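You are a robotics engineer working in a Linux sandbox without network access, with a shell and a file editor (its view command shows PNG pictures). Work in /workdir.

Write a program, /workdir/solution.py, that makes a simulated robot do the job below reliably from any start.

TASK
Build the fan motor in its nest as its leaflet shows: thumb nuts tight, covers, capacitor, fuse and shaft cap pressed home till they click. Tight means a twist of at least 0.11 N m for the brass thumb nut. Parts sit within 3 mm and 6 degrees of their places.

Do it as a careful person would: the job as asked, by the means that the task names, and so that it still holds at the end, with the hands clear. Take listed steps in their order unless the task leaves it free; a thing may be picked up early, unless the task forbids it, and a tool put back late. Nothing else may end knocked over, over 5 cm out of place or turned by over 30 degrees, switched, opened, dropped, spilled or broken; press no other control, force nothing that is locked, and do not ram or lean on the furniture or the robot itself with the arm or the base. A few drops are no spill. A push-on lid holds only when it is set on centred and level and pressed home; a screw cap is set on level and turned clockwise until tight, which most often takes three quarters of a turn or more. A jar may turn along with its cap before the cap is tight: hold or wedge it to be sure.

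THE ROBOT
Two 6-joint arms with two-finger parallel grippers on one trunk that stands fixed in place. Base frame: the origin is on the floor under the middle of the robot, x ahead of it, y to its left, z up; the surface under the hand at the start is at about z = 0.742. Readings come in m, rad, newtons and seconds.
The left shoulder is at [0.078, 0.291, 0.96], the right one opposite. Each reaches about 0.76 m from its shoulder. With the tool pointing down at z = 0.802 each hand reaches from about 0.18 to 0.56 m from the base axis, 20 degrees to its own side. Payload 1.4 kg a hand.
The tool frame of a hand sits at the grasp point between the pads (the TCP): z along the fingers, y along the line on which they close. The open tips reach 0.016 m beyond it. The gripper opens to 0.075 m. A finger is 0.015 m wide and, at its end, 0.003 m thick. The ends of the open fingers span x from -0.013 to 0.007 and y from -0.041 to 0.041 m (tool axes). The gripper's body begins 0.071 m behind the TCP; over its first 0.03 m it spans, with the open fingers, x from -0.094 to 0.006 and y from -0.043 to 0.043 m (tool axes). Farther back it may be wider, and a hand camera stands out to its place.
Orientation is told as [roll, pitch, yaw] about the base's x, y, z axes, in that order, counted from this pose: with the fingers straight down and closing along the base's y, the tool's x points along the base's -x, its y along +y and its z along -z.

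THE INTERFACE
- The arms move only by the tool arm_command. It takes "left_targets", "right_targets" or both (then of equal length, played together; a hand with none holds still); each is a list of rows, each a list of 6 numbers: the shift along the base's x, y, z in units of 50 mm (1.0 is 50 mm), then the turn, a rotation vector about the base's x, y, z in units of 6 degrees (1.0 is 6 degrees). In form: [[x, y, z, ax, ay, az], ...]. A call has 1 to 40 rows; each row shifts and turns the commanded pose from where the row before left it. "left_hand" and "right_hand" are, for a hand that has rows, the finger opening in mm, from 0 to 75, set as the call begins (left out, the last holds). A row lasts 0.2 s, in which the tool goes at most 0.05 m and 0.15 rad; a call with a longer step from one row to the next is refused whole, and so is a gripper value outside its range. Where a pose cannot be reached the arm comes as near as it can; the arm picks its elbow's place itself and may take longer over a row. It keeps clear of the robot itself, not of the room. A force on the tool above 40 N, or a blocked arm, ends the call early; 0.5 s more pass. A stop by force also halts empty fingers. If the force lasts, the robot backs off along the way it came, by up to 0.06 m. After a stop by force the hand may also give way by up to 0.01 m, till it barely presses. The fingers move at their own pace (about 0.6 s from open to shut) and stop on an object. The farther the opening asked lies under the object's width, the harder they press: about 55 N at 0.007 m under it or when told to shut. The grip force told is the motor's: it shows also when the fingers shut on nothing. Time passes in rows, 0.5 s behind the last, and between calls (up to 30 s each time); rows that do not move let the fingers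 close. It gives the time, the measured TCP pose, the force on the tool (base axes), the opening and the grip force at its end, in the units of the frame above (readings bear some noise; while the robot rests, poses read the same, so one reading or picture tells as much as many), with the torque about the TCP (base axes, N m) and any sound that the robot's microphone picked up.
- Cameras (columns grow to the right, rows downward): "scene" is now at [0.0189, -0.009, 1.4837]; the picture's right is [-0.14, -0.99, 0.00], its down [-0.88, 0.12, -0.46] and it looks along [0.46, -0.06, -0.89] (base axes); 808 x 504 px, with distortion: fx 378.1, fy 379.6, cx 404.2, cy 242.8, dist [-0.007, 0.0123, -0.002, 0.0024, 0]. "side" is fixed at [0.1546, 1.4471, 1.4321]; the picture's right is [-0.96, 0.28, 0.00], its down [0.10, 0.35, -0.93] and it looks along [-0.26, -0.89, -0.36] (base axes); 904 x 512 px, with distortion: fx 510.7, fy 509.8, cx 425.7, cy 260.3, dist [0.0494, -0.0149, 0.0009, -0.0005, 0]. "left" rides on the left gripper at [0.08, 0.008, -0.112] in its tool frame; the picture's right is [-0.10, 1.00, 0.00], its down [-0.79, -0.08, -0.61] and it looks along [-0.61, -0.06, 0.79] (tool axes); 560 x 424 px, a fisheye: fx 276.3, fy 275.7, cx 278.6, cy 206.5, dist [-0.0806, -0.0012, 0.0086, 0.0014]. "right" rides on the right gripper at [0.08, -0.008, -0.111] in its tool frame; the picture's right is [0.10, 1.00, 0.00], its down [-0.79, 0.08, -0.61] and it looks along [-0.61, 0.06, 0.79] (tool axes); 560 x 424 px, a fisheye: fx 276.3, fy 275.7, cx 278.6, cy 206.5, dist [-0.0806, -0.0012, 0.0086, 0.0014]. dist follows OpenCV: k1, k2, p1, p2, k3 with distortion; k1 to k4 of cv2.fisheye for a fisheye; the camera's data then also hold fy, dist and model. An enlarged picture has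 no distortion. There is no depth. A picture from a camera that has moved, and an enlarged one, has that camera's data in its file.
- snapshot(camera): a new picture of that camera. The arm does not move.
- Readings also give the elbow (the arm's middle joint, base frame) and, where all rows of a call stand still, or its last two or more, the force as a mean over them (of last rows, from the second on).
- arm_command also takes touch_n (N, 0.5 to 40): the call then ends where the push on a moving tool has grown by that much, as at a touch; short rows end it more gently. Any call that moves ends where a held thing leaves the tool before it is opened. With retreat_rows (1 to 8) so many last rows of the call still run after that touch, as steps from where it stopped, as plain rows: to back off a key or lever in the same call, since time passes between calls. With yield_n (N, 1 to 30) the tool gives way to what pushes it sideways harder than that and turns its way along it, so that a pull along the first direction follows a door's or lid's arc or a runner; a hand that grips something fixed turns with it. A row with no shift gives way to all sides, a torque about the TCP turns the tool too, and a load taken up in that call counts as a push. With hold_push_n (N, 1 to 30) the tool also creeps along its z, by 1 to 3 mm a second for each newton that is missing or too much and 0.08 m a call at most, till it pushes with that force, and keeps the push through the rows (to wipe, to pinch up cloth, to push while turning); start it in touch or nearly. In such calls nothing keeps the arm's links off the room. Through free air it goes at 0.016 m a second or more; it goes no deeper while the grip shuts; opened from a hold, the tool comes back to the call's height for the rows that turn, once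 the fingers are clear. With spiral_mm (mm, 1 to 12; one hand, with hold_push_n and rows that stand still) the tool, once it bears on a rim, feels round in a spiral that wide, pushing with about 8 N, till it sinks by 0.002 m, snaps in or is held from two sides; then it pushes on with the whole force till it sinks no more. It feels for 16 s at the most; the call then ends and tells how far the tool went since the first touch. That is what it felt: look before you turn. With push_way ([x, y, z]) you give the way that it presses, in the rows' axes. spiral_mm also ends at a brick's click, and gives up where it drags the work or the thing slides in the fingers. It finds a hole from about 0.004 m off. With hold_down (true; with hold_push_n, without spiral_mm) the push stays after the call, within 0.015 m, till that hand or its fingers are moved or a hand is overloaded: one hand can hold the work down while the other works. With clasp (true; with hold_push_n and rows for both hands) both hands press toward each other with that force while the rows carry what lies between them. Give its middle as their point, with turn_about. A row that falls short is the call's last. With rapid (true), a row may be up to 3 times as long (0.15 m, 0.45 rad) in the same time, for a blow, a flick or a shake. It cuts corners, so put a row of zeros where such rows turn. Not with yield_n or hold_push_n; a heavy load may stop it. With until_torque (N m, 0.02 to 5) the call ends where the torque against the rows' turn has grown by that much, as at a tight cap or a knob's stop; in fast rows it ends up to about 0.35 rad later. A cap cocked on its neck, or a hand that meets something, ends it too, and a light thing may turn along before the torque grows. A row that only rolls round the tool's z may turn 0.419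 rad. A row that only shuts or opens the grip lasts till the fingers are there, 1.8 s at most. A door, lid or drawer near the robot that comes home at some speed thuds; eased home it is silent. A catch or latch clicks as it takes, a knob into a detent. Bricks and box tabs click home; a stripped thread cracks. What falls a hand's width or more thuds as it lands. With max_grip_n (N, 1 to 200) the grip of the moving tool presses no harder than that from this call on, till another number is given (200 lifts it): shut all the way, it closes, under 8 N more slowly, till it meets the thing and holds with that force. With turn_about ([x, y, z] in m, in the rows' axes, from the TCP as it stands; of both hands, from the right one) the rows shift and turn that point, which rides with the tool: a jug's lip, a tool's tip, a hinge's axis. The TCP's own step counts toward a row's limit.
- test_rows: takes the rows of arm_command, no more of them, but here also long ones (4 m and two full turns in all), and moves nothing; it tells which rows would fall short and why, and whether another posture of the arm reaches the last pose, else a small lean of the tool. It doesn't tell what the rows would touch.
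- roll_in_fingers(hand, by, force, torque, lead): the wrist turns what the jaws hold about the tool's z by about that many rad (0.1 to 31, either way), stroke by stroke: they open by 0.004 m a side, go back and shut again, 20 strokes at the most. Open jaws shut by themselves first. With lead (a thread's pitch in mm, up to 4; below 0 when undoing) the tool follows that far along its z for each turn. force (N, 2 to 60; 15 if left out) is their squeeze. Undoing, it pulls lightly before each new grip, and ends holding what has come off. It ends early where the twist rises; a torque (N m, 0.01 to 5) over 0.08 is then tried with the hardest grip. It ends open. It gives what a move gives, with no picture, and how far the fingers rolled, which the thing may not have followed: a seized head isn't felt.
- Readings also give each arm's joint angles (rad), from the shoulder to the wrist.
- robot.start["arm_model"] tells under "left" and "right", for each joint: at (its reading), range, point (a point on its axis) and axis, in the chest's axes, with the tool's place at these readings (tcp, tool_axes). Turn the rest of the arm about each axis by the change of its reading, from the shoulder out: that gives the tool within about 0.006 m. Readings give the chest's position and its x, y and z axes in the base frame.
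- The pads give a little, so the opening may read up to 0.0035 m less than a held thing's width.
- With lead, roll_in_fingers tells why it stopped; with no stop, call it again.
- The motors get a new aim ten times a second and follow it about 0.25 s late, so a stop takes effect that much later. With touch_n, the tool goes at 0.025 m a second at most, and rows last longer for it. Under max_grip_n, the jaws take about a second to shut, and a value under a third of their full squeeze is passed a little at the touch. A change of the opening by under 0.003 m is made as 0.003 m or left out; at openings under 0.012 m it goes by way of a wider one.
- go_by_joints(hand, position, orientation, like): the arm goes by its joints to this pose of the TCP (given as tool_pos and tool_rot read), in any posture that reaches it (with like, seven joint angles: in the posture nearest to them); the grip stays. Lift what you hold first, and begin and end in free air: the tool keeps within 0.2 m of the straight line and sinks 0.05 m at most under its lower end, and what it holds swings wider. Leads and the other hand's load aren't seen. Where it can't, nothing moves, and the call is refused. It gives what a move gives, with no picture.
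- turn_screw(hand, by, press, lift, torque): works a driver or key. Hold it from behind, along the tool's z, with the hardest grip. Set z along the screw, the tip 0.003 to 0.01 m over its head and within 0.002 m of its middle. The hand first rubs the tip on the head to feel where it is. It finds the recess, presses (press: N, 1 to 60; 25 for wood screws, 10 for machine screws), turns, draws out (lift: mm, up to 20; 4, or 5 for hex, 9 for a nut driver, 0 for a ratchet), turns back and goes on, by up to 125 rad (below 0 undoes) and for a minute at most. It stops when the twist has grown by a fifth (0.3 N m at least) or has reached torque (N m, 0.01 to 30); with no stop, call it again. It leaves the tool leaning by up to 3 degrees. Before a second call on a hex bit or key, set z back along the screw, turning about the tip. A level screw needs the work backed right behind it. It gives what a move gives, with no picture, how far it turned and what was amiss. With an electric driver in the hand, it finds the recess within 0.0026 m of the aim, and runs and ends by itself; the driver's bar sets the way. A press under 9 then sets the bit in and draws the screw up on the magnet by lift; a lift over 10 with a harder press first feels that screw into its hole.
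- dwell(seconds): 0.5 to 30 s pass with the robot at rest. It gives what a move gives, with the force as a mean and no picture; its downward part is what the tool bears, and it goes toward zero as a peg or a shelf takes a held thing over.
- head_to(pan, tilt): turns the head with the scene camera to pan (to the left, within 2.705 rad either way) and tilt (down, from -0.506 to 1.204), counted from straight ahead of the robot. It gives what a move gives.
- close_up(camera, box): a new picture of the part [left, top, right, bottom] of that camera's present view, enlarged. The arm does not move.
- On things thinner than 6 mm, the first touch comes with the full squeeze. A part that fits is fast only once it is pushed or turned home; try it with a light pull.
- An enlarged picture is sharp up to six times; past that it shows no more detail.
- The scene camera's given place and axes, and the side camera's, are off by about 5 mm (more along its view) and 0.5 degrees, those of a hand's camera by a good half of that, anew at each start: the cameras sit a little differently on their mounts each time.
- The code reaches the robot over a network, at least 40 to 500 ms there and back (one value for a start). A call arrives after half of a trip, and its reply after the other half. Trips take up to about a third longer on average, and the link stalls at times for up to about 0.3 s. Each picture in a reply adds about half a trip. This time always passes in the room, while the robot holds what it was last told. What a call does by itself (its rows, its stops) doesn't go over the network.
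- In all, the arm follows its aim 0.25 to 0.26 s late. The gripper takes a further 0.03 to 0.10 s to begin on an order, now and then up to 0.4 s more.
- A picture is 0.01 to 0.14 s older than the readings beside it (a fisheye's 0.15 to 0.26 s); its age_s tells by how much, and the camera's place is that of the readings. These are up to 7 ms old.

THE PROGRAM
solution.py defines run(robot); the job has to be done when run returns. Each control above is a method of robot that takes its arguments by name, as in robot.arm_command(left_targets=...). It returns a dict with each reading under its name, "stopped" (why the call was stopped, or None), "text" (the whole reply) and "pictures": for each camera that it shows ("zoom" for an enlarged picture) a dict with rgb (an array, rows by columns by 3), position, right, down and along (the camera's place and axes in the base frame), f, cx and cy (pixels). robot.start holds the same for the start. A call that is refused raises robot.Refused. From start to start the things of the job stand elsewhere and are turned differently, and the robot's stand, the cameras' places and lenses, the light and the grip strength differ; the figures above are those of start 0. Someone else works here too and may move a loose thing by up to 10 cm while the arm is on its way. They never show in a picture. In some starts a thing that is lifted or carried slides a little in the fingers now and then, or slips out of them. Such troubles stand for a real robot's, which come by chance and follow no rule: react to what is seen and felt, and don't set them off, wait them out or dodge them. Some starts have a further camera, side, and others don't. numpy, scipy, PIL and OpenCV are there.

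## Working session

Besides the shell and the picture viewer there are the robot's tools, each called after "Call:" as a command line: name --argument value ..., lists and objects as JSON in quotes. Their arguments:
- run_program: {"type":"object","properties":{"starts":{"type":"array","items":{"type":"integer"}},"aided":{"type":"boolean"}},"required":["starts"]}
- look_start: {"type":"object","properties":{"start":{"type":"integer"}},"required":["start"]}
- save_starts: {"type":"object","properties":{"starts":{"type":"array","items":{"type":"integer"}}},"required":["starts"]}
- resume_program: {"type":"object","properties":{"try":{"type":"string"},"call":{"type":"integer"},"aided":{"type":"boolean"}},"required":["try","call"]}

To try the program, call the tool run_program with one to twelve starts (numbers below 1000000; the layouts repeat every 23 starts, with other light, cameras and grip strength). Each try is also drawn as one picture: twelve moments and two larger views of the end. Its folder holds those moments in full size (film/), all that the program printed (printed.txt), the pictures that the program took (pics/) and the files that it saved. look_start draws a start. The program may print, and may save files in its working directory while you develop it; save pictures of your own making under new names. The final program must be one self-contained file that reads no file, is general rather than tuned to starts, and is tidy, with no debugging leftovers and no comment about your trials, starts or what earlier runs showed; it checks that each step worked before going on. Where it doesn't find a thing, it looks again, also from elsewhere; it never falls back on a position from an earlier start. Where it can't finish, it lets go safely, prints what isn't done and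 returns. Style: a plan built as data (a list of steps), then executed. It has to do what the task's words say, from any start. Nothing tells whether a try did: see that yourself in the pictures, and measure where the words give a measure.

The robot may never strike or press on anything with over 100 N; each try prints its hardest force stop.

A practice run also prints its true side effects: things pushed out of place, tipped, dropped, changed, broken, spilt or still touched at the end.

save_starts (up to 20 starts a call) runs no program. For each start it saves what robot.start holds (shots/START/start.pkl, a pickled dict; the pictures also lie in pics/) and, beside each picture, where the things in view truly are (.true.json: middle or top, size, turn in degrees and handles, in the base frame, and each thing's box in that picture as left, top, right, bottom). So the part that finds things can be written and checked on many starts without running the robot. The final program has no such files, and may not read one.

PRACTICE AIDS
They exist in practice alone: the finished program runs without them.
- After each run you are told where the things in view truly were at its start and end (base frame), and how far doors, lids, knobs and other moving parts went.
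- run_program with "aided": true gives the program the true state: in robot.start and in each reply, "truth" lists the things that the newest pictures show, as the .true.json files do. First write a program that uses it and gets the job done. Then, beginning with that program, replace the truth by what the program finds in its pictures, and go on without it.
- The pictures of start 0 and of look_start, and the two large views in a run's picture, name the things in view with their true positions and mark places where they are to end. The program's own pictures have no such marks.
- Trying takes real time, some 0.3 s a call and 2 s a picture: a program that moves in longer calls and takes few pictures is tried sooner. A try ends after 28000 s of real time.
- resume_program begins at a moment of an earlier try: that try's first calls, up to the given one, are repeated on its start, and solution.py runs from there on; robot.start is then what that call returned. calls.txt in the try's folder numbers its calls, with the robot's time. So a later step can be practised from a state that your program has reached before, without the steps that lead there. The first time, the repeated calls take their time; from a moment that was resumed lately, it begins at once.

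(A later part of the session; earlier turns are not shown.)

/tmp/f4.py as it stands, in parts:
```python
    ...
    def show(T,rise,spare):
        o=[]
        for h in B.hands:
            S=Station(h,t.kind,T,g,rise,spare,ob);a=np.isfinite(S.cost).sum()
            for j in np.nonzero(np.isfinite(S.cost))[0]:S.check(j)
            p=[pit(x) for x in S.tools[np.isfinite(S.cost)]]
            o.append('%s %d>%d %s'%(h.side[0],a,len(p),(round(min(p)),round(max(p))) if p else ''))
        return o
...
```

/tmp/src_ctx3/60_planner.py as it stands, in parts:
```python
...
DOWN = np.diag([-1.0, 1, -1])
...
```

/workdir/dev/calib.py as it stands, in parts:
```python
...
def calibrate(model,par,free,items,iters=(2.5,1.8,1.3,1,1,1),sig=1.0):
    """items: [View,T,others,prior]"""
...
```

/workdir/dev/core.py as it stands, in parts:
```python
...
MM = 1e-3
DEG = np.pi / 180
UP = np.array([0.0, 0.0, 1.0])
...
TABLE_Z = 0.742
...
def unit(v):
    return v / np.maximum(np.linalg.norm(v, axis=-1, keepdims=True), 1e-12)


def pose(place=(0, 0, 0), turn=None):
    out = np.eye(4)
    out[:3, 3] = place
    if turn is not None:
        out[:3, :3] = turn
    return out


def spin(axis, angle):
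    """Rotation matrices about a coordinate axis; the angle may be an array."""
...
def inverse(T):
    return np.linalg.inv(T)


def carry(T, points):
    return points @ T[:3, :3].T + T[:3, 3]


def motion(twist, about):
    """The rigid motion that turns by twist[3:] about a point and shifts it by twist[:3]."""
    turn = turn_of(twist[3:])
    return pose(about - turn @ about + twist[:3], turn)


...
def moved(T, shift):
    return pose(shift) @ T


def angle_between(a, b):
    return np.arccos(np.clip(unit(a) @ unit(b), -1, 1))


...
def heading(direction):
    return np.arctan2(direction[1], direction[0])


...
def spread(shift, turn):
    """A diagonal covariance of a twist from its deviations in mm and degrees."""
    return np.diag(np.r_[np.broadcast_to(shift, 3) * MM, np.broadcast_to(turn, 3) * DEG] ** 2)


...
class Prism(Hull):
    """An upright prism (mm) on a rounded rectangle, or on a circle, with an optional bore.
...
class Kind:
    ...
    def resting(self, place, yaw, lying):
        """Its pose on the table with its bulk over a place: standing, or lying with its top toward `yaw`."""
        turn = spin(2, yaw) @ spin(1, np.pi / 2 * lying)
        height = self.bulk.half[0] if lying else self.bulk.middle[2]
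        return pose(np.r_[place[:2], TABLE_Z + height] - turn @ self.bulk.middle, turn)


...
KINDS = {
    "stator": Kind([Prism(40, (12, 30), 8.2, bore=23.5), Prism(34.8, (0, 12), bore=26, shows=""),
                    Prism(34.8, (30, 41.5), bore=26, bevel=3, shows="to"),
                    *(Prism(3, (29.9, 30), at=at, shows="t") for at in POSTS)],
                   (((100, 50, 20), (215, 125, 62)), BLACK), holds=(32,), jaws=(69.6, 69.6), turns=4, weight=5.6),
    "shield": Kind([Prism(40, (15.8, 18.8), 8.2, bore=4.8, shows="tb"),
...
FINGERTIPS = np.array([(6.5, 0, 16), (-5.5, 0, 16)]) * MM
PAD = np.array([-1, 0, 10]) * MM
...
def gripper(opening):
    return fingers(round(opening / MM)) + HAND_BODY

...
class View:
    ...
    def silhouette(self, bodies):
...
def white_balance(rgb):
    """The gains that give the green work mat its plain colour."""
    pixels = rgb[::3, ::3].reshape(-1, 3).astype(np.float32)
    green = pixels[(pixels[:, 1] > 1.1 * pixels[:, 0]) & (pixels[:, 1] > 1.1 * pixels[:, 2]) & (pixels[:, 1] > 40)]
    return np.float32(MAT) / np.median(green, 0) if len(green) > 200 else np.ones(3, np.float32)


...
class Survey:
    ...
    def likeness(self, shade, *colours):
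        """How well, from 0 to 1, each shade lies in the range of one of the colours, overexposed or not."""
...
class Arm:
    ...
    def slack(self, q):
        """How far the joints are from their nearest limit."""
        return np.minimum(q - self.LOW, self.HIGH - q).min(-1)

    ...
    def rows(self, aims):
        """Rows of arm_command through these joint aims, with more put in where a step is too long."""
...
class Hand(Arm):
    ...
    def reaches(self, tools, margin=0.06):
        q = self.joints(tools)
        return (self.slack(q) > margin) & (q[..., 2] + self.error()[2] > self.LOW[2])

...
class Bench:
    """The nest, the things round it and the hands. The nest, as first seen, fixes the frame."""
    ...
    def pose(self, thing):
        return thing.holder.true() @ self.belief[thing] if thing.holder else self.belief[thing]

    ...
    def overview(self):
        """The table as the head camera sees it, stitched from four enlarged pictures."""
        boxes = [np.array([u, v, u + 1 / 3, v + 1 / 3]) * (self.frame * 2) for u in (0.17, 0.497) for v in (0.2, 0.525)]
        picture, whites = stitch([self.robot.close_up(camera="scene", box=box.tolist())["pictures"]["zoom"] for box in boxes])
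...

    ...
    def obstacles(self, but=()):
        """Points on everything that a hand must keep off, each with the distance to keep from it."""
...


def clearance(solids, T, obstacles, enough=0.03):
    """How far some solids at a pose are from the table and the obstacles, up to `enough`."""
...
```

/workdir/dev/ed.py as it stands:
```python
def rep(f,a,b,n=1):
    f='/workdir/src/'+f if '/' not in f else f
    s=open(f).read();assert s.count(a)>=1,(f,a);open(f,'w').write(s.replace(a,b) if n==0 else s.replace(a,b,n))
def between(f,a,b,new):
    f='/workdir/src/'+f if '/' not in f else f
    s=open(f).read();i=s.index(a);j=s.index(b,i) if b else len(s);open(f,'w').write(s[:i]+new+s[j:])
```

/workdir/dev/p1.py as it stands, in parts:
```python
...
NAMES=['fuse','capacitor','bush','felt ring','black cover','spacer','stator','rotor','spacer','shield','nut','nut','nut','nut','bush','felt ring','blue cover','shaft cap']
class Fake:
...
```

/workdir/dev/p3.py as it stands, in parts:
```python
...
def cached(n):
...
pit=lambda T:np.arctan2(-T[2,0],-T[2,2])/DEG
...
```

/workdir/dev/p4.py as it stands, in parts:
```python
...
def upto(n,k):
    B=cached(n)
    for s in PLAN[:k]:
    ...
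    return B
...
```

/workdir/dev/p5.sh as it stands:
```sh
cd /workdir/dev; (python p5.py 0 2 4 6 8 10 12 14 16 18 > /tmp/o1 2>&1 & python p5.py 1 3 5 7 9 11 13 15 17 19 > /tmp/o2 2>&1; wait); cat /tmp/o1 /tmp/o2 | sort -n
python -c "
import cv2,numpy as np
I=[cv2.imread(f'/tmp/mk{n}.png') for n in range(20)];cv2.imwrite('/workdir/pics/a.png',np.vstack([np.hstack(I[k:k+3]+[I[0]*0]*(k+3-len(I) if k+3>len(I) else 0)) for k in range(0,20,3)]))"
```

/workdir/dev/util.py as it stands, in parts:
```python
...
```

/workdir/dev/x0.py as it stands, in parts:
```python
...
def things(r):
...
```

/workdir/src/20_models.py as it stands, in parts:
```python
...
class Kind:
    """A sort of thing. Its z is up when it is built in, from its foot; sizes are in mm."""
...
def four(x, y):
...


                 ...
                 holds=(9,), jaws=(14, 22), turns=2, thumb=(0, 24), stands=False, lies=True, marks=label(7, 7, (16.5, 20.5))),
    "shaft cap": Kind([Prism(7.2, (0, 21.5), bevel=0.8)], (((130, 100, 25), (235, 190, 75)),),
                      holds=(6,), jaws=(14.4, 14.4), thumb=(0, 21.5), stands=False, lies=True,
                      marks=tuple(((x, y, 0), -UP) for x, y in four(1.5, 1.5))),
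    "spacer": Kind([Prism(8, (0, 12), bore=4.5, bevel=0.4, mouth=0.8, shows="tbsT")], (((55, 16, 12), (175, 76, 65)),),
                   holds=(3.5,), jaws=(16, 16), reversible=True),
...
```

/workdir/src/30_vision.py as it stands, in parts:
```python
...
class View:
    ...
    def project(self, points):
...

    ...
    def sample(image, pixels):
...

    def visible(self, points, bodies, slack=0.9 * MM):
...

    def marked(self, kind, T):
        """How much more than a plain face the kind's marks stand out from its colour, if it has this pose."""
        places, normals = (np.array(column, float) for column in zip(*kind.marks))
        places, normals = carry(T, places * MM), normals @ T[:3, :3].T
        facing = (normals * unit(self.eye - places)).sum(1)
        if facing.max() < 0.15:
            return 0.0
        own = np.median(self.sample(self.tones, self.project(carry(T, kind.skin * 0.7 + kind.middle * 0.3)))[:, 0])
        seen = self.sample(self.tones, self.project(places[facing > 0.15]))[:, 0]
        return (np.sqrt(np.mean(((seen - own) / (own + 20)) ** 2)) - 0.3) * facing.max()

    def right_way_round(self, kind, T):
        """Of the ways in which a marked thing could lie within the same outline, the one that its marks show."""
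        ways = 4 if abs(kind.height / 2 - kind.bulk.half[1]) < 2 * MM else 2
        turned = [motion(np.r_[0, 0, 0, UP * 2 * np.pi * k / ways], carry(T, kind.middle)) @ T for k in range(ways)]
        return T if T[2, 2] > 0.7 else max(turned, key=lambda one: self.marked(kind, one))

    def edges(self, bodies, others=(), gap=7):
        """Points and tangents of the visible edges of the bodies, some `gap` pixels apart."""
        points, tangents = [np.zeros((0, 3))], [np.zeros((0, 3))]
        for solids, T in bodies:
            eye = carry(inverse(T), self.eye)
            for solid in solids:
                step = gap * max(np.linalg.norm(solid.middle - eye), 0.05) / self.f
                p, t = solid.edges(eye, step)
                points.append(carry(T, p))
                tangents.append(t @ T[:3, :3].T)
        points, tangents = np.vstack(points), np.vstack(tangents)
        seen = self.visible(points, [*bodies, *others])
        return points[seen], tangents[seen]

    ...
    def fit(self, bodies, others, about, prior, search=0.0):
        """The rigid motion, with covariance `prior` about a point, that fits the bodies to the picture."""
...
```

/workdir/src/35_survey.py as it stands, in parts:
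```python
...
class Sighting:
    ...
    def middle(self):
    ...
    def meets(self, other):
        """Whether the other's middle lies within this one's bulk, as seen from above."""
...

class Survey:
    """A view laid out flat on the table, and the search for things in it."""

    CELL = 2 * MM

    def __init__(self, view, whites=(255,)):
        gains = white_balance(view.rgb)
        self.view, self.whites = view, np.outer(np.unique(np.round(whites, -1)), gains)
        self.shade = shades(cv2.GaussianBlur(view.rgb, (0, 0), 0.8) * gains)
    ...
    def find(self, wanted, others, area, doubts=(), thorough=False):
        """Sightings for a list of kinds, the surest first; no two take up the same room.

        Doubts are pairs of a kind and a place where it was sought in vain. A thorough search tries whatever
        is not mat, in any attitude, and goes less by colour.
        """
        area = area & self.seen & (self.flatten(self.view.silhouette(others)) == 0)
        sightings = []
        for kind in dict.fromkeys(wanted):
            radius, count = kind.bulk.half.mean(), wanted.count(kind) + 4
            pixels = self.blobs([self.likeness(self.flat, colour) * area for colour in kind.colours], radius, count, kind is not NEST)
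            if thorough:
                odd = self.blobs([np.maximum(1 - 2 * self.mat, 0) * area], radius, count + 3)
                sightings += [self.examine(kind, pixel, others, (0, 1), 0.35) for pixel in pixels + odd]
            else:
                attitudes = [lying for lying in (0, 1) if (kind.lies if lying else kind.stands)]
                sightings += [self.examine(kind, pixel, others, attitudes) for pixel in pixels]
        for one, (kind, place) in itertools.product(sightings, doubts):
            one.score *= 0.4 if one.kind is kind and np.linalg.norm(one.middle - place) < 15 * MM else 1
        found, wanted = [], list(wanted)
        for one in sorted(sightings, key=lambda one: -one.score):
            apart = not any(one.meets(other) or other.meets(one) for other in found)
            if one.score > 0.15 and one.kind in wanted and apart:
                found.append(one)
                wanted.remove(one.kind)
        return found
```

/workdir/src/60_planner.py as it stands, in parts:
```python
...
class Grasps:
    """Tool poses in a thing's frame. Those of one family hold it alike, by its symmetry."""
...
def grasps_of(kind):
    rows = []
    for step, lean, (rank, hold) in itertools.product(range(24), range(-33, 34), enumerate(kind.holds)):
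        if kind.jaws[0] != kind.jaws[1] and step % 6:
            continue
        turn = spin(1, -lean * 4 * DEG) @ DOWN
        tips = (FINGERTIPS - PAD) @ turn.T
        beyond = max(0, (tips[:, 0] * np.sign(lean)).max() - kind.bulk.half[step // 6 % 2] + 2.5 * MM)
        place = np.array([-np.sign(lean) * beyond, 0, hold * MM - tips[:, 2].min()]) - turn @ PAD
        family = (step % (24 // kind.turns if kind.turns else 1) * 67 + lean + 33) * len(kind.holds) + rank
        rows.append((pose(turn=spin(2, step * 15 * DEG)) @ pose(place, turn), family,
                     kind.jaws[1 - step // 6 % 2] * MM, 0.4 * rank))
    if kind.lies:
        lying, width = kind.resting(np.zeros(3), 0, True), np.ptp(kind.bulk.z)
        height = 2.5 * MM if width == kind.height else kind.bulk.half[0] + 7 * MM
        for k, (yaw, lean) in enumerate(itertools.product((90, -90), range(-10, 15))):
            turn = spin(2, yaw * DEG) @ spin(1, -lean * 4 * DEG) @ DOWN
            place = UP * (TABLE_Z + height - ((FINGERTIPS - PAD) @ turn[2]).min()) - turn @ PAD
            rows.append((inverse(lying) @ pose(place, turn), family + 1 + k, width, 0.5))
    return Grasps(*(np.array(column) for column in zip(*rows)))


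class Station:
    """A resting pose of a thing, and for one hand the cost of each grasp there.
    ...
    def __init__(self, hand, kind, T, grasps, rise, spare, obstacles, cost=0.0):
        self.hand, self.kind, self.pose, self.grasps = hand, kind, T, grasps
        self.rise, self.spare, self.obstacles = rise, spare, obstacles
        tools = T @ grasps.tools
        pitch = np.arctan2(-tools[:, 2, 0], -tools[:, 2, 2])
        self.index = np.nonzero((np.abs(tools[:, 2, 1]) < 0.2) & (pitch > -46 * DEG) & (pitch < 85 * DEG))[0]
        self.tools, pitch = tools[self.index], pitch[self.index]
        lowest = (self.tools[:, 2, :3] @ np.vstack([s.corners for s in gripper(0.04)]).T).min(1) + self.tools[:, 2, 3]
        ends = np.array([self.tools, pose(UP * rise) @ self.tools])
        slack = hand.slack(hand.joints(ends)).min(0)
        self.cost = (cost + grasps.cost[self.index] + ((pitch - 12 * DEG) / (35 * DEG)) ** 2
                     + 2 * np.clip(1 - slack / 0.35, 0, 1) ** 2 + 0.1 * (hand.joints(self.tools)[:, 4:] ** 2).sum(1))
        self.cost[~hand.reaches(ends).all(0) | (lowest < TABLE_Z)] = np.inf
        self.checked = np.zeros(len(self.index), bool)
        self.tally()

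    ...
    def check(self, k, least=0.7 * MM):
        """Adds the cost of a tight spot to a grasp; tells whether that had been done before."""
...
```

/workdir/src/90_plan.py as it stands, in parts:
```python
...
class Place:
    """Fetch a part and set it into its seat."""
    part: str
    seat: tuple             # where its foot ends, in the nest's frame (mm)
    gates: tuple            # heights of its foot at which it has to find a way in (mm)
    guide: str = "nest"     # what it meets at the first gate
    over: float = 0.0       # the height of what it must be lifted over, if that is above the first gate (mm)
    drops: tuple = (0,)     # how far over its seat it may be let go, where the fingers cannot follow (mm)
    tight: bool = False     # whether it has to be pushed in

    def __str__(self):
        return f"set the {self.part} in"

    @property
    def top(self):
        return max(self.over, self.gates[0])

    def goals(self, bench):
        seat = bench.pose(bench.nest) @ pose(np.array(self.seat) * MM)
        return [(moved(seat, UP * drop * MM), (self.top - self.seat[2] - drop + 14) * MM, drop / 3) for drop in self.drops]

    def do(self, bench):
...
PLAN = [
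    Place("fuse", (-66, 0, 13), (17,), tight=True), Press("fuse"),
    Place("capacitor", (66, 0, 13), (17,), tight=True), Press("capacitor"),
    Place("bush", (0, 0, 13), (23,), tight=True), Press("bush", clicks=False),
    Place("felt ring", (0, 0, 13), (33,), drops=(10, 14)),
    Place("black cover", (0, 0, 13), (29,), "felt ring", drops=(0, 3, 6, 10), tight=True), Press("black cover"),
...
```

View /workdir/pics/a.png

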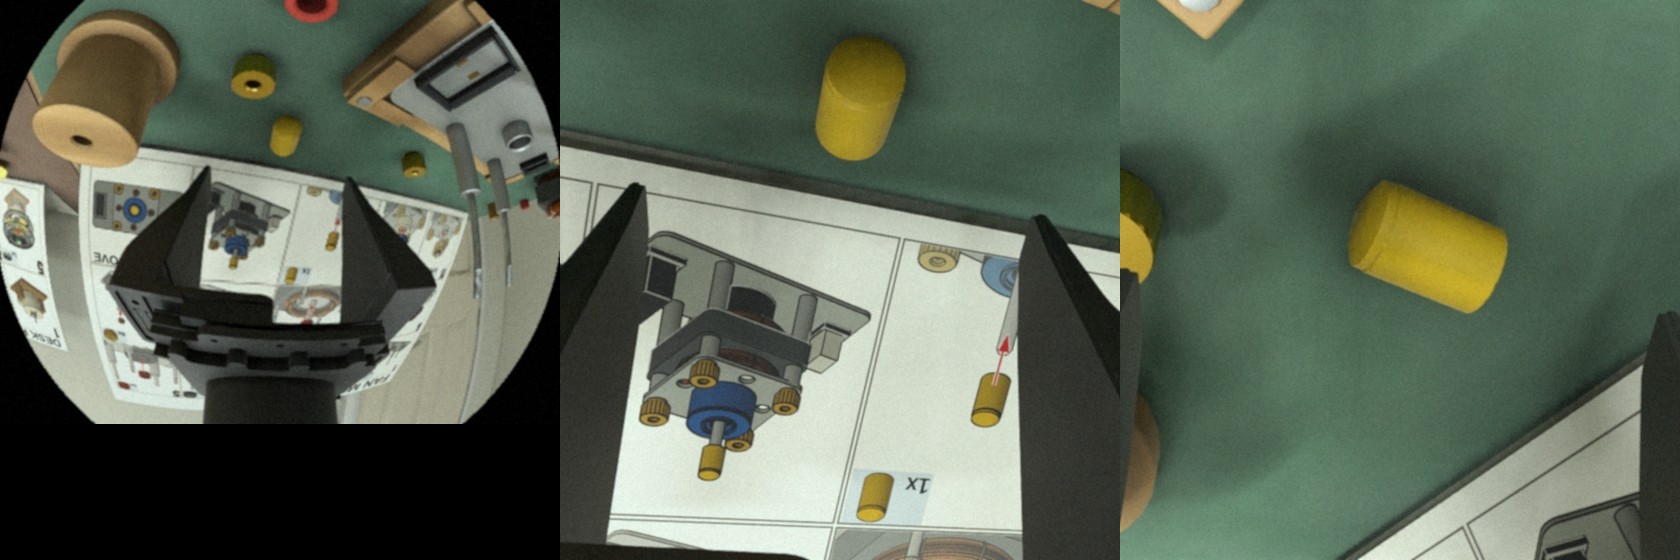

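View /workdir/pics/b.png

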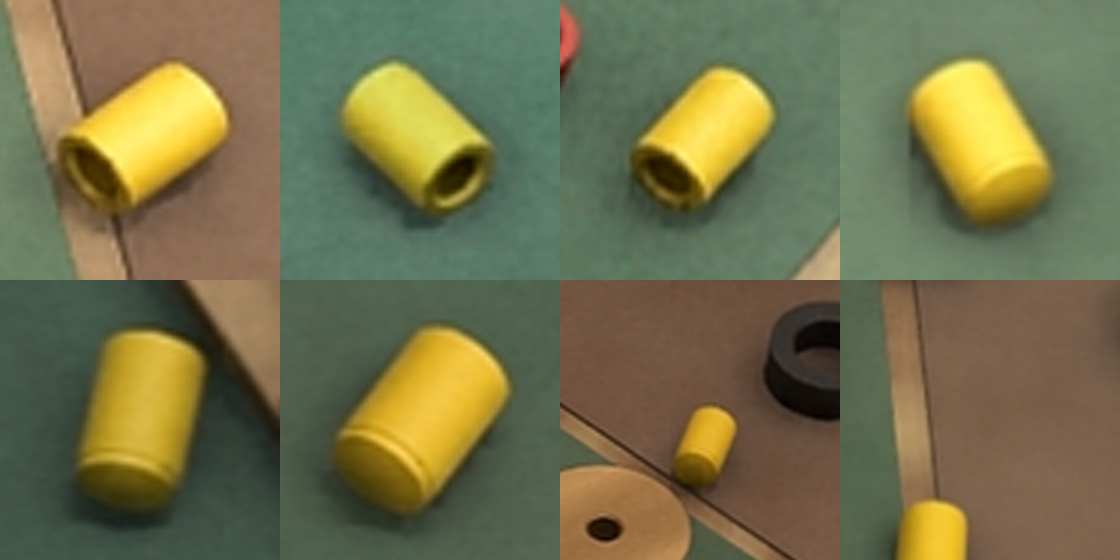

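```bash
cd /workdir/dev; sed -n '/^def calibrate/,/^def draw/p' calib.py | head -40; cat > /tmp/g2.py <<'E'
import sys;sys.path.insert(0,'/workdir/dev')
from p3 import *
for n in range(20):
    if n in(2,18):continue
    B=cached(n);S=Bench(Fake(n),NAMES).overview();V=S.view;t=B.things[-2]
    m=cv2.erode(V.silhouette([(t.kind.solids,B.pose(t))]),np.ones((5,5)))>0;px=(V.rgb*white_balance(V.rgb))[m];px=px[np.argsort(px[:,1])];k=len(px)
    print(n,*[np.median(px[int(k*a):int(k*b)],0).astype(int) for a,b in((.05,.2),(.4,.6),(.8,1))],'%.2f'%S.likeness(S.shade,*t.kind.colours)[m].mean(),end=' | ' if n%2==0 else '\n')
E
python /tmp/g2.py
```

```text
def calibrate(model,par,free,items,iters=(2.5,1.8,1.3,1,1,1),sig=1.0):
    """items: [View,T,others,prior]"""
    par=dict(par);par0=dict(par)
    for width in iters:
        n=len(free);H=np.eye(n)/sig**2;g=np.array([(par0[k]-par[k]) for k in free])/sig**2;sup=[]
        S=model(par);SP=[model({**par,k:par[k]+.01}) for k in free]
        for it in items:
            V,T,oth,prior=it;ab=T[:3,3]
            f=V.settle([(S,T)],oth,ab,prior,np.zeros(6),(width,width));T=it[1]=f.motion@T;sup.append(f.support)
            P,Tn=V.edges([(S,T)],oth,5)
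            if len(P)<10:continue
            u,nr=V.normals(P,Tn);off,w=V.crossings(u,nr,int(3*width)+2)
            m=w*np.exp(-.5*(off/width)**2);tot=m.sum(1);tr=tot/(tot+.15);aim=(m*off).sum(1)/np.maximum(tot,1e-9)
            J=[]
            for S2 in SP:
                eye=carry(inverse(T),V.eye)
                Q=np.vstack([carry(T,s2.edges(eye,5*max(np.linalg.norm(s.middle-eye),.05)/V.f)[0]) for s,s2 in zip(S,S2)])
                d,i=cKDTree(Q).query(P);J.append(np.where(d<5e-5,((V.project(Q[i])-u)*nr).sum(1)/.01,0))
            for j in range(6):
                e=np.zeros(6);e[j]=1e-6;J.append(((V.project(carry(motion(e,ab),P))-u)*nr).sum(1)/1e-6)
            J=np.array(J).T;A=J.T@(J*tr[:,None]);b=J.T@(tr*aim);A[n:,n:]+=np.linalg.inv(prior)*10
            X=np.linalg.solve(A[n:,n:],np.c_[A[n:,:n],b[n:]])
            H+=A[:n,:n]-A[:n,n:]@X[:,:n];g+=b[:n]-A[:n,n:]@X[:,n]
        d=np.linalg.solve(H,g)
        for k,x in zip(free,d):par[k]+=x*1.2
    sd=np.sqrt(np.diag(np.linalg.inv(H)))
    print(' '.join(f'{k}={par[k]:.2f}({s:.2f})' for k,s in zip(free,sd)));print('support',np.round(sup,2))
    return par
FING=[(4.5,0,16),(-5,0,16),(4.5,2,16),(-5,2,16),(-19,0,0),(-19,7,0),(4.5,7,0),(4.5,0,-65),(4.5,29,-65),(4.5,27,-48),(-66,0,-42),(-66,26,-42),(-90,0,-65),(-90,29,-65)]
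def gripper(op,fat=0):
    return [Hull([(x+np.sign(x)*fat,s*(y+op/2+(fat if y else -fat)),z+(fat if z>0 else 0)) for x,y,z in FING]) for s in(1,-1)]+[Hull([(x,y,z) for x in(-94,8) for y in(-50,50) for z in(-64,-90)])]
def tool(p,h):
    r=p['r'];return pose(r[h+'_tool_pos'],Rotation.from_euler('xyz',r[h+'_tool_rot']).as_matrix()@np.diag([-1.,1,-1]))
0 [154 122  23] [196 171  58] [197 183  76] 0.71 | 1 [140 108  22] [186 155  48] [192 177  77] 0.73
3 [71 54  3] [200 175  63] [200 188  94] 0.57
4 [166 131  29] [219 182  59] [223 196  84] 0.74 | 5 [79 58  9] [224 184  50] [233 199  79] 0.53
6 [155 118  23] [224 178  52] [247 201  79] 0.62 | 7 [58 42  3] [196 157  40] [212 180  71] 0.59
8 [60 47  2] [187 156  48] [194 168  64] 0.68 | 9 [108  84  11] [211 165  40] [231 183  62] 0.43
10 [140 109  22] [211 166  44] [249 209  78] 0.59 | 11 [108  89  17] [180 173  54] [180 182  82] 0.58
12 [52 36  0] [225 185  58] [230 199  85] 0.59 | 13 [104  80  12] [198 170  59] [201 184  87] 0.66
14 [139 110  22] [202 162  37] [219 176  42] 0.24 | 15 [149 117  21] [183 160  60] [185 172  88] 0.60
16 [112  87  16] [201 169  60] [211 198 110] 0.56 | 17 [118  92  14] [214 171  39] [243 200  54] 0.19
19 [121  93  14] [225 179  44] [242 195  67] 0.36
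```

```bash
cd /workdir; python - <<'E'
import sys;sys.path.insert(0,'dev')
from ed import *
rep('20_models.py','''    "shaft cap": Kind([Prism(7.2, (0, 21.5), bevel=0.8)], (((130, 100, 25), (235, 190, 75)),),
                      holds=(6,), jaws=(14.4, 14.4), thumb=(0, 21.5), stands=False, lies=True,
                      marks=tuple(((x, y, 0), -UP) for x, y in four(1.5, 1.5))),
''','''    "shaft cap": Kind([Prism(7.2, (0, 21.5), bevel=0.5, shows="tbso")], (((112, 88, 14), (232, 190, 54)),),
                      holds=(6,), jaws=(14.4, 14.4), thumb=(0, 21.5), stands=False, lies=True,
                      marks=tuple((spin(2, k) @ (r, 0, 0), -UP) for k in np.arange(0, 6.2, 0.5) for r in (1.5, 5, 5.5))),
''')
between('30_vision.py','    def marked(self, kind, T):','    def edges(self, bodies, others=(), gap=7):','''    def marked(self, kind, T):
        """How much more contrast than a plain face has there is at the kind's marks, if it has this pose."""
        places, normals = (np.array(column, float) for column in zip(*kind.marks))
        places, normals = carry(T, places * MM), normals @ T[:3, :3].T
        facing = (normals * unit(self.eye - places)).sum(1)
        if facing.max() < 0.15:
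            return 0.0
        dark, bright = np.percentile(self.sample(self.tones, self.project(places[facing > 0.15]))[:, 0], (15, 85))
        return ((bright - dark) / (bright + 20) - 0.33) * facing.max()

    def right_way_round(self, kind, T):
        """Of the ways in which a marked thing could lie within the same outline, the one that its marks show."""
        ways = 4 if abs(kind.height / 2 - kind.bulk.half[1]) < 2 * MM else 2
        turned = [motion(np.r_[0, 0, 0, UP * 2 * np.pi * k / ways], carry(T, kind.middle)) @ T for k in range(ways)]
        return T if T[2, 2] > 0.7 else max(turned, key=lambda one: self.marked(kind, one))

''')
E
python dev/build.py; cd dev; cat > /tmp/g3.py <<'E'
import sys;sys.path.insert(0,'/workdir/dev')
from p3 import *
import calib
items={'shaft cap':[],'fuse':[],'capacitor':[]}
for n in range(20):
    B=cached(n);V=Bench(Fake(n),NAMES).overview().view;o=[]
    for nm in items:
        t=[t for t in B.things if t.name==nm][0];k=t.kind;T=B.pose(t)
        if (nm,n) in(('shaft cap',2),('shaft cap',18),('fuse',14)):continue
        T=V.fit([(k.solids,T)],[],carry(T,k.middle),spread((3,3,.3),(.2,.2,4))).motion@T
        items[nm].append([V,T,[],spread((3,3,.3),(.2,.2,4))]);w=4 if nm=='fuse' else 2
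        o.append(nm[:3]+' '+' '.join('%.2f'%V.marked(k,motion(np.r_[0,0,0,UP*2*np.pi*j/w],carry(T,k.middle))@T) for j in range(w)))
    print(n,' | '.join(o))
calib.calibrate(lambda p:[Prism(p['r'],(0,p['h']),bevel=.5,shows='tbso')],dict(r=7.2,h=21.5),['r','h'],items['shaft cap'])
calib.calibrate(lambda p:[Prism((p['x'],p['y']),(0,p['h']),.6,bevel=.6)],dict(x=7,y=11,h=24),['x','y','h'],items['fuse'])
calib.calibrate(lambda p:[Prism((p['x'],p['y']),(0,p['h']),.9,bevel=.9)],dict(x=9,y=19,h=30),['x','y','h'],items['capacitor'])
E
python /tmp/g3.py
```

```text
0 sha 0.03 0.00 | fus -0.12 -0.17 -0.25 -0.18 | cap 0.06 -0.06
1 sha 0.02 0.00 | fus -0.09 -0.15 -0.22 -0.16 | cap 0.10 -0.00
2 fus -0.10 -0.18 -0.19 -0.17 | cap 0.06 -0.15
3 sha -0.03 0.00 | fus -0.16 -0.21 -0.25 -0.21 | cap 0.06 -0.09
4 sha 0.00 0.00 | fus -0.17 -0.18 -0.15 -0.13 | cap 0.05 -0.09
5 sha -0.04 0.00 | fus -0.09 -0.11 -0.18 -0.11 | cap 0.12 -0.04
6 sha 0.00 0.00 | fus -0.06 -0.10 -0.17 -0.15 | cap 0.16 -0.06
7 sha -0.01 0.00 | fus -0.08 -0.16 -0.19 -0.15 | cap 0.07 -0.01
8 sha 0.11 0.00 | fus -0.11 -0.20 -0.25 -0.17 | cap 0.05 -0.00
9 sha -0.01 0.00 | fus -0.09 -0.14 -0.19 -0.14 | cap 0.13 -0.04
10 sha -0.01 0.00 | fus -0.10 -0.16 -0.20 -0.17 | cap 0.02 -0.18
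11 sha -0.03 0.00 | fus -0.24 -0.27 -0.30 -0.28 | cap -0.03 -0.11
12 sha 0.01 0.00 | fus -0.07 -0.11 -0.20 -0.15 | cap -0.06 -0.13
13 sha 0.03 0.00 | fus -0.15 -0.22 -0.26 -0.20 | cap 0.05 -0.04
14 sha 0.02 0.00 | cap 0.09 -0.06
15 sha -0.00 0.00 | fus -0.09 -0.16 -0.21 -0.15 | cap 0.07 -0.00
16 sha 0.00 0.00 | fus -0.14 -0.18 -0.23 -0.19 | cap 0.01 -0.11
17 sha 0.08 0.00 | fus -0.07 -0.15 -0.18 -0.17 | cap 0.10 -0.13
18 fus -0.07 -0.11 -0.18 -0.15 | cap 0.01 -0.16
19 sha -0.01 0.00 | fus -0.14 -0.08 -0.14 -0.16 | cap 0.14 -0.02
r=7.16(0.07) h=21.32(0.19)
support [0.96 0.81 0.84 0.72 0.   0.92 0.77 0.95 0.92 0.83 0.   0.95 0.92 0.88 1.   0.62 0.85 1.  ]
x=6.31(0.10) y=10.89(0.06) h=24.32(0.07)
support [0.75 0.87 0.67 0.72 0.67 0.68 0.8  0.82 0.74 0.64 0.76 0.76 0.72 0.71 0.73 0.67 0.66 0.68 0.61]
x=8.89(0.09) y=18.98(0.05) h=30.55(0.06)
support [0.65 0.78 0.79 0.78 0.78 0.85 0.79 0.69 0.69 0.73 0.76 0.8  0.71 0.78 0.68 0.73 0.66 0.8  0.56 0.85]
```

```bash
cd /workdir; python - <<'E'
import sys;sys.path.insert(0,'dev')
from ed import *
rep('20_models.py','''marks=tuple((spin(2, k) @ (r, 0, 0), -UP) for k in np.arange(0, 6.2, 0.5) for r in (1.5, 5, 5.5))),''','''marks=tuple(((x, y, 0), -UP) for x in (-2, 0, 2) for y in (-2, 0, 2))),''')
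between('30_vision.py','    def marked(self, kind, T):','    def right_way_round','''    def marked(self, kind, T):
        """How much more than a shaded face the kind's marks stand out from its colour, if it has this pose."""
        places, normals = (np.array(column, float) for column in zip(*kind.marks))
        places, normals = carry(T, places * MM), normals @ T[:3, :3].T
        facing = (normals * unit(self.eye - places)).sum(1)
        if facing.max() < 0.15:
            return 0.0
        own = np.median(self.sample(self.tones, self.project(carry(T, kind.skin * 0.7 + kind.middle * 0.3)))[:, 0])
        seen = self.sample(self.tones, self.project(places[facing > 0.15]))[:, 0]
        return (np.sqrt(np.mean(((seen - own) / (own + 20)) ** 2)) - 0.48) * facing.max()

''')
E
python dev/build.py; cd dev; cat > /tmp/g3.py <<'E'
import sys;sys.path.insert(0,'/workdir/dev')
from p3 import *
for n in range(20):
    if n in(2,18):continue
    B=cached(n);V=Bench(Fake(n),NAMES).overview().view;t=B.things[-2];k=t.kind;T=B.pose(t)
    f=V.fit([(k.solids,T)],[],carry(T,k.middle),spread((3,3,.3),(.2,.2,4)));T=f.motion@T
    fc=-T[:3,2]@unit(V.eye-T[:3,3])
    print(n,'sup %.2f facing %.2f rms %.2f'%(f.support,fc,V.marked(k,T)/fc+.48),'OPEN' if n in(3,5,7,8,11,12) else '')
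E
python /tmp/g3.py
```

```text
0 sup 0.96 facing 0.52 rms 0.32 
1 sup 0.83 facing 0.49 rms 0.33 
3 sup 0.92 facing 0.49 rms 0.65 OPEN
4 sup 0.73 facing -0.11 rms 0.48 
5 sup 0.00 facing 0.44 rms 0.65 OPEN
6 sup 0.99 facing 0.38 rms 0.46 
7 sup 0.74 facing 0.54 rms 0.64 OPEN
8 sup 0.95 facing 0.54 rms 0.68 OPEN
9 sup 0.92 facing 0.44 rms 0.52 
10 sup 0.86 facing 0.48 rms 0.35 
11 sup 0.99 facing 0.36 rms 0.57 OPEN
12 sup 0.97 facing 0.54 rms 0.70 OPEN
13 sup 0.89 facing 0.52 rms 0.52 
14 sup 0.87 facing 0.64 rms 0.30 
15 sup 1.00 facing 0.33 rms 0.38 
16 sup 0.63 facing -0.08 rms 0.48 
17 sup 0.85 facing 0.59 rms 0.46 
19 sup 1.00 facing 0.50 rms 0.46 
```

```bash
cd /workdir; python - <<'E'
import sys;sys.path.insert(0,'dev')
from ed import *
rep('30_vision.py','- 0.48) * facing.max()','- 0.54) * facing.max()')
rep('30_vision.py','''                step = gap * max(np.linalg.norm(solid.middle - eye), 0.05) / self.f
                p, t = solid.edges(eye, step)''','''                step = gap * max(np.linalg.norm(solid.middle - eye), 0.05) / self.f
                p, t = solid.edges(eye, min(step, max(4 * MM, solid.radius / 4)))''')
between('35_survey.py','        found, wanted = [], list(wanted)\n','        return found','''        found = best_of(sightings, wanted)
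        for one in sightings:
            larger = [(other.kind.solids, other.pose) for other in found if other.kind.radius > 2 * one.kind.radius]
            one.score *= 1 if self.view.visible(one.middle[None], larger)[0] else 0.3
''')
rep('35_survey.py','''else 0.3
        return found''','''else 0.3
        return best_of(sightings, wanted)''')
rep('35_survey.py','''class Survey:''','''def best_of(sightings, wanted):
    """Sightings for a list of kinds, the surest first; no two take up the same room."""
    found, wanted = [], list(wanted)
    for one in sorted(sightings, key=lambda one: -one.score):
        apart = not any(one.meets(other) or other.meets(one) for other in found)
        if one.score > 0.15 and one.kind in wanted and apart:
            found.append(one)
            wanted.remove(one.kind)
    return found


class Survey:''')
rep('35_survey.py','''        """Sightings for a list of kinds, the surest first; no two take up the same room.

        Doubts''','''        """Sightings for a list of kinds.

        Doubts''')
E
python dev/build.py; bash dev/p5.sh | cut -c1-250
```

```text
0 ['capac 0.42(0.29,0.00) 0.06(0.42,0.18) 0.04(0.54,-0.32)']
1 []
2 ['shaft 0.66(0.78,-0.17) 0.19(0.90,-0.22) 0.12(0.56,-0.20)']
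3 ['shaft 0.44(0.35,-0.31) 0.07(0.63,-0.16) 0.07(0.49,-0.29)']
4 []
5 ['bush LOST', 'shaft 0.89(0.52,-0.34) 0.17(0.54,-0.69) 0.12(0.27,-0.44)']
6 []
7 ['shaft 0.50(0.65,0.13) 0.16(0.55,-0.15) 0.03(0.45,-0.09)', 'capac 0.37(0.63,-0.17) 0.06(0.85,-0.10) 0.05(0.38,0.02)']
8 ['capac 0.43(0.65,-0.17) 0.07(0.41,-0.04) 0.05(0.63,-0.42)']
9 ['fuse 0.42(0.57,-0.20) 0.03(0.51,-0.15) 0.03(0.74,-0.02)']
10 []
11 ['shaft 0.89(0.40,-0.01) 0.29(0.71,-0.31) 0.08(0.48,-0.05)']
12 ['nut LOST']
13 []
14 ['shaft 0.85(0.70,0.02) 0.18(0.79,-0.29) 0.15(0.36,0.11)', 'fuse 0.37(0.54,-0.20) 0.10(0.73,-0.03) 0.03(0.53,-0.07)']
15 ['shaft 0.78(0.30,-0.03) 0.16(0.57,-0.31) 0.15(0.36,-0.31)', 'capac 0.40(0.59,-0.16) 0.05(0.59,-0.39) 0.04(0.32,0.05)']
16 ['shaft 0.31(0.76,-0.15) 0.21(0.59,-0.17) 0.09(0.56,0.05)']
17 ['shaft 0.72(0.66,-0.04) 0.24(0.61,-0.33) 0.21(0.58,-0.21)', 'fuse 0.43(0.51,-0.13) 0.12(0.77,-0.30) 0.07(0.72,-0.40)']
18 ['capac 0.33(0.28,-0.06) 0.09(0.41,0.10) 0.06(0.59,-0.27)']
19 ['shaft 1.00(0.51,0.03) 0.16(0.92,-0.05) 0.11(0.43,-0.03)']
```

View /workdir/pics/a.png

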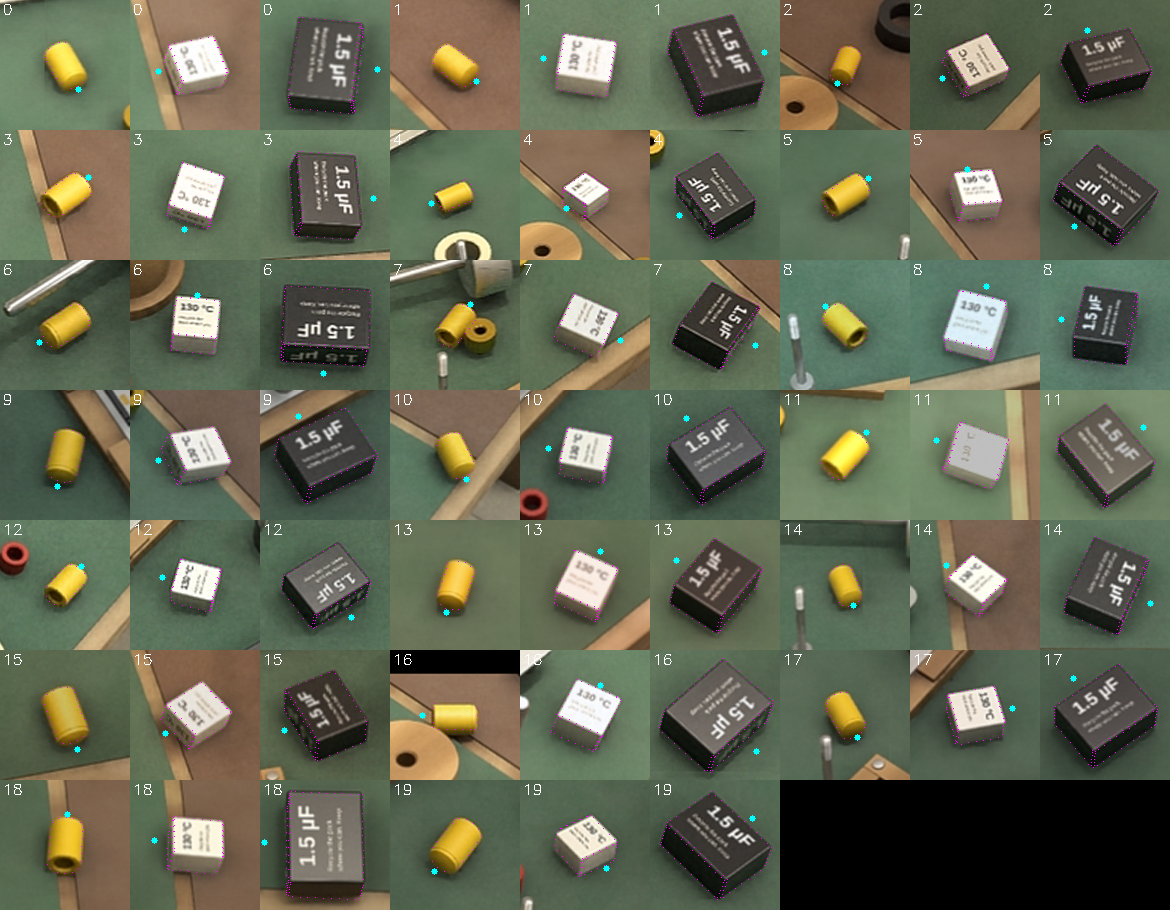

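```bash
cd /workdir
python - <<'E'
import sys;sys.path.insert(0,'dev')
from ed import *
between('60_planner.py','    if kind.lies:\n        lying, width','    return Grasps(*(np.array','''    if kind.lies:
        lying, plain = kind.resting(np.zeros(3), 0, True), len(kind.solids) == 1
        height = 2.5 * MM if plain else kind.bulk.half[0] + 7 * MM
        for k, (yaw, lean) in enumerate(itertools.product(range(90, 450, 15 if plain else 180), range(-42, 55, 8))):
            turn = spin(2, yaw * DEG) @ spin(1, -lean * DEG) @ DOWN
            place = UP * (TABLE_Z + height - ((FINGERTIPS - PAD) @ turn[2]).min()) - turn @ PAD
            width = np.ptp(carry(lying, kind.bulk.corners) @ turn[:, 1])
            rows.append((inverse(lying) @ pose(place, turn), family + 1 + k, width, 3.5 if yaw % 90 else 0.5))
''')
between('60_planner.py','''        pitch = np.arctan2(-tools[:, 2, 0], -tools[:, 2, 2])
''','''        self.checked = np.zeros''','''        rolls = kind is KINDS["rotor"] and abs(T[2, 2]) < 0.7
        self.index = np.nonzero((tools[:, 2, 2] < -0.05) & (tools[:, 2, 0] < 0.72) & (np.abs(tools[:, 2, 1]) < 0.2 + rolls))[0]
        self.tools = tools[self.index]
        lean = np.arccos(np.clip(-self.tools[:, 2, :3] @ spin(1, 12 * DEG)[:, 2] * [1], -1, 1))
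        lowest = (self.tools[:, 2, :3] @ np.vstack([s.corners for s in gripper(0.02)]).T).min(1) + self.tools[:, 2, 3]
        ends = np.array([self.tools, pose(UP * rise) @ self.tools])
        joints = hand.joints(ends)
        self.cost = (cost + grasps.cost[self.index] + (lean / (35 * DEG)) ** 2 + 0.1 * (joints[0, :, 4:] ** 2).sum(1)
                     + 2 * np.clip(1 - hand.slack(joints).min(0) / 0.35, 0, 1) ** 2)
        self.cost[~hand.reaches(ends).all(0) | (lowest < TABLE_Z)] = np.inf
''')
rep('60_planner.py',' * [1], -1, 1))',', -1, 1))')
rep('90_plan.py','''    tight: bool = False     # whether it has to be pushed in
''','''    tilts: tuple = (0,)     # how far it may lean about the nest's y when let go, to keep the fingers off the posts (deg)
    tight: bool = False     # whether it has to be pushed in
''')
rep('90_plan.py','''        return [(moved(seat, UP * drop * MM), (self.top - self.seat[2] - drop + 14) * MM, drop / 3) for drop in self.drops]
''','''        return [(seat @ pose(UP * drop * MM, spin(1, tilt * DEG)), (self.top - self.seat[2] - drop + 14) * MM, drop / 3 + abs(tilt) / 2)
                for drop in self.drops for tilt in self.tilts]
''')
rep('90_plan.py','''(-66, 0, 13), (17,), tight''','''(-66, 0, 13), (17,), tilts=(0, -4, -8), tight''')
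rep('90_plan.py','''(66, 0, 13), (17,), tight''','''(66, 0, 13), (17,), tilts=(0, 4, 8), tight''')
E
python dev/build.py; cd dev; python - <<'E'
from p3 import *
for p in (0,12,30,-20):
    R=spin(1,-p*DEG)@DOWN;print(p,np.degrees(np.arccos(-R[2]@spin(1,12*DEG)[:,2])))
print([round(np.degrees(heading(cached(n).pose(cached(n).nest) [:3,0]))) if 0 else round(np.degrees(heading((B:=cached(n)).pose(B.nest)[:3,0]))) for n in range(20)])
E
cat > p6.py <<'E'
# goal feasibility per step: best cost, pitch, tilt, drop
from p4 import *
def best_goal(B,st,kind,spare=7*MM):
    g=grasps_of(kind);ob=B.obstacles([t for t in B.things if not t.built]);S=[Station(h,kind,T,g,rise,spare,ob,c) for T,rise,c in st.goals(B) for h in B.hands]
    while True:
        s=min(S,key=lambda s:s.cost.min(initial=np.inf))
        if not np.isfinite(s.cost.min(initial=np.inf)):return None
        k=s.cost.argmin()
        if s.check(k):return s,k
if __name__=='__main__':
  for n in map(int,sys.argv[1:]):
    out=[]
    for k,st in enumerate(PLAN):
        if not isinstance(st,Place):continue
        B=upto(n,k);r=best_goal(B,st,KINDS[st.part])
        if r is None:out.append(st.part[:5]+':NONE');continue
        s,j=r;d=(s.pose[2,3]-TABLE_Z)/MM-st.seat[2];tl=angle_between(s.pose[:3,2],UP)/DEG
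        if s.cost[j]>2.5+3.4*(st.part=='felt ring'):out.append('%s:%s%.0f c%.1f'%(st.part[:5],s.hand.side[0],pit(s.tools[j]),s.cost[j])+(' d%.0f'%d)*int(d>.1)+(' t%.0f'%tl)*int(tl>1))
    print(n,' | '.join(out),flush=True)
E
(python p6.py 0 2 4 6 8 10 12 14 16 18 > /tmp/o1 2>&1 & python p6.py 1 3 5 7 9 11 13 15 17 19 > /tmp/o2 2>&1; wait); cat /tmp/o1 /tmp/o2 | sort -n
```

```text
0 11.999999999999988
12 0.0
30 17.999999999999986
-20 31.99999999999999
[-90, -90, -45, -90, -90, -90, -45, -45, -90, -45, -46, -90, -45, -45, -90, -90, -45, -45, -90, -45]
0 black:r60 c2.9
1 black:r60 c3.0
2 capac:r24 c5.9 t8 | black:r60 c2.9
3 black:l60 c2.9
4 black:r60 c3.0
5 black:l60 c2.9
6 black:l60 c2.9
7 capac:r40 c6.4 t8 | black:l60 c2.9
8 black:l60 c2.9
9 black:l60 c2.9
10 capac:r20 c5.8 t8 | black:r60 c2.9
11 black:r60 c2.9
12 capac:r28 c6.1 t8 | black:r60 c2.9
13 black:l60 c2.9
14 bush:r60 c3.1 | black:r60 c2.9
15 black:l60 c2.9
16 capac:r20 c5.9 t8 | black:r60 c2.9
17 capac:r24 c5.9 t8 | black:r60 c2.9
18 black:r60 c2.9
19 capac:r44 c6.7 t8 | black:l60 c2.9
```

```bash
cd /workdir/dev; grep -n "black\|cover" ../runs/015_start0/log.txt | cut -c1-170 | sed -n '1,60p' | awk 'NR%3==1' | head -20; cat > p7.py <<'E'
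from p4 import *
for a in sys.argv[1:]:
    n,k=map(int,a.split(':'));B=upto(n,k+1);st=PLAN[k+1];nut=[t for t in B.things if t.name=='nut' and t.built];seat=carry(B.pose(B.nest),np.array(st.seat)*MM)
    nut=min(nut,key=lambda t:np.linalg.norm(B.pose(t)[:3,3]-seat));g=grasps_of(nut.kind);ob=B.obstacles([nut]);ob=ob[(ob[:,2]>seat[2]+2*MM)&(np.linalg.norm((ob[:,:3]-seat)[:,:2],axis=1)>4*MM)]
    yaws=np.arange(135,-136,-7.5)*DEG;print(a,np.round(seat,3))
    for lean in range(2,20,2):
        s='%2d '%(lean*4)
        for h in B.hands:
            T=np.array([pose(seat,spin(2,heading(seat-h.base)+y))@g.tools[33+lean] for y in yaws]);r=h.reaches(np.array([T,pose(UP*.03)@T]),.06).all(0)
            s+=''.join(('.' if not ok else 'x' if (c:=clearance(gripper(.024),t,ob,.009))<0 else str(int(c/MM))) for t,ok in zip(T,r))+' | '
        print(s)
E
python p7.py 10:14 7:14 14:14 14:16
```

```text
25:73 146s ==== STEP 4 black cover
30:77 162s    see black cover ok sup 0.69 n242 d [-0.1 -0.3 -0.4] [-0.6  0.  -0. ] at [ -74.2 -132.7    0. ] tilt [-0.9 -0. ] yaw 89.6
48:94 198s    see black cover ok sup 0.66 n350 d [-0.1  0.3  2.3] [-0.6  0.6 -0. ] at [-0.2 -0.2 15. ] tilt [-0.6  0.6] yaw 45.0
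10:14 [ 0.552 -0.031  0.829]
 8 ..................................... | ..................................... | 
16 ..................................... | ..................................... | 
24 ..................................... | ..............xxx035789.............. | 
32 ..............50xxxxxxx.............. | ...........520xxxxxxx362xx........... | 
40 ............x45xxxxxxxx25............ | ..........7631xxxxxxx251xxx.......... | 
48 ...........xx45xxxxxxx0368........... | .........99752xxxxxxx261xxxx......... | 
56 ..........xxx45xxxxxxx15899.......... | .........99963xxxxxxx271xxxx......... | 
64 ..........xxx45xxxxxxx36999.......... | .........999840xxxxxx271xxxx......... | 
72 .........xxxx45xxxxxx0487699......... | .........976762xxxxxx261xxxx......... | 
7:14 [0.597 0.075 0.829]
 8 ..................................... | ..................................... | 
16 ..................................... | ..................................... | 
24 ..................................... | ..................................... | 
32 .............x262xxxxxxx............. | ..................................... | 
40 ...........xxx252xxxxxxx14........... | ..................................... | 
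48 ..........xxxx262xxxxxxx257.......... | ..............1xxxxxxx4.............. | 
56 ..........xxxx272xxxxxxx369.......... | .............52xxxxxxx46............. | 
64 .........xxxxx282xxxxxx15899......... | ............974xxxxxxx460............ | 
72 .........xxxxx262xxxxxx26768......... | ...........76851xxxxxx460x........... | 
14:14 [0.614 0.043 0.829]
 8 ..................................... | ..................................... | 
16 ..................................... | ..................................... | 
24 ..................................... | ..................................... | 
32 ..................................... | ..................................... | 
40 .............xxxxxxx450x............. | ..................................... | 
48 ............1xxxxxxx460xx............ | ..............999863xxx.............. | 
56 ...........62xxxxxxx460xxx........... | ............999999741xxxx............ | 
64 ..........974xxxxxxx460xxxx.......... | ............999999962xxxx............ | 
72 ..........6851xxxxxx460xxxx.......... | ...........9999996773xxxxx........... | 
14:16 [0.614 0.106 0.829]
 8 ..................................... | ..................................... | 
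16 ..................................... | ..................................... | 
24 ..................................... | ..................................... | 
32 ..............xxxxx2467.............. | ..................................... | 
40 ...........xxxxxxxx2578998........... | ..................................... | 
48 ..........5xxxxxxx046899999.......... | ..................................... | 
56 ..........5xxxxxxx258999999.......... | ...............x371xxx............... | 
64 ..........5xxxxxxx379999999.......... | .............xxx371xxxxx............. | 
72 .........45xxxxxx04876999999......... | ............xxxx341xxxxxx............ | 
```

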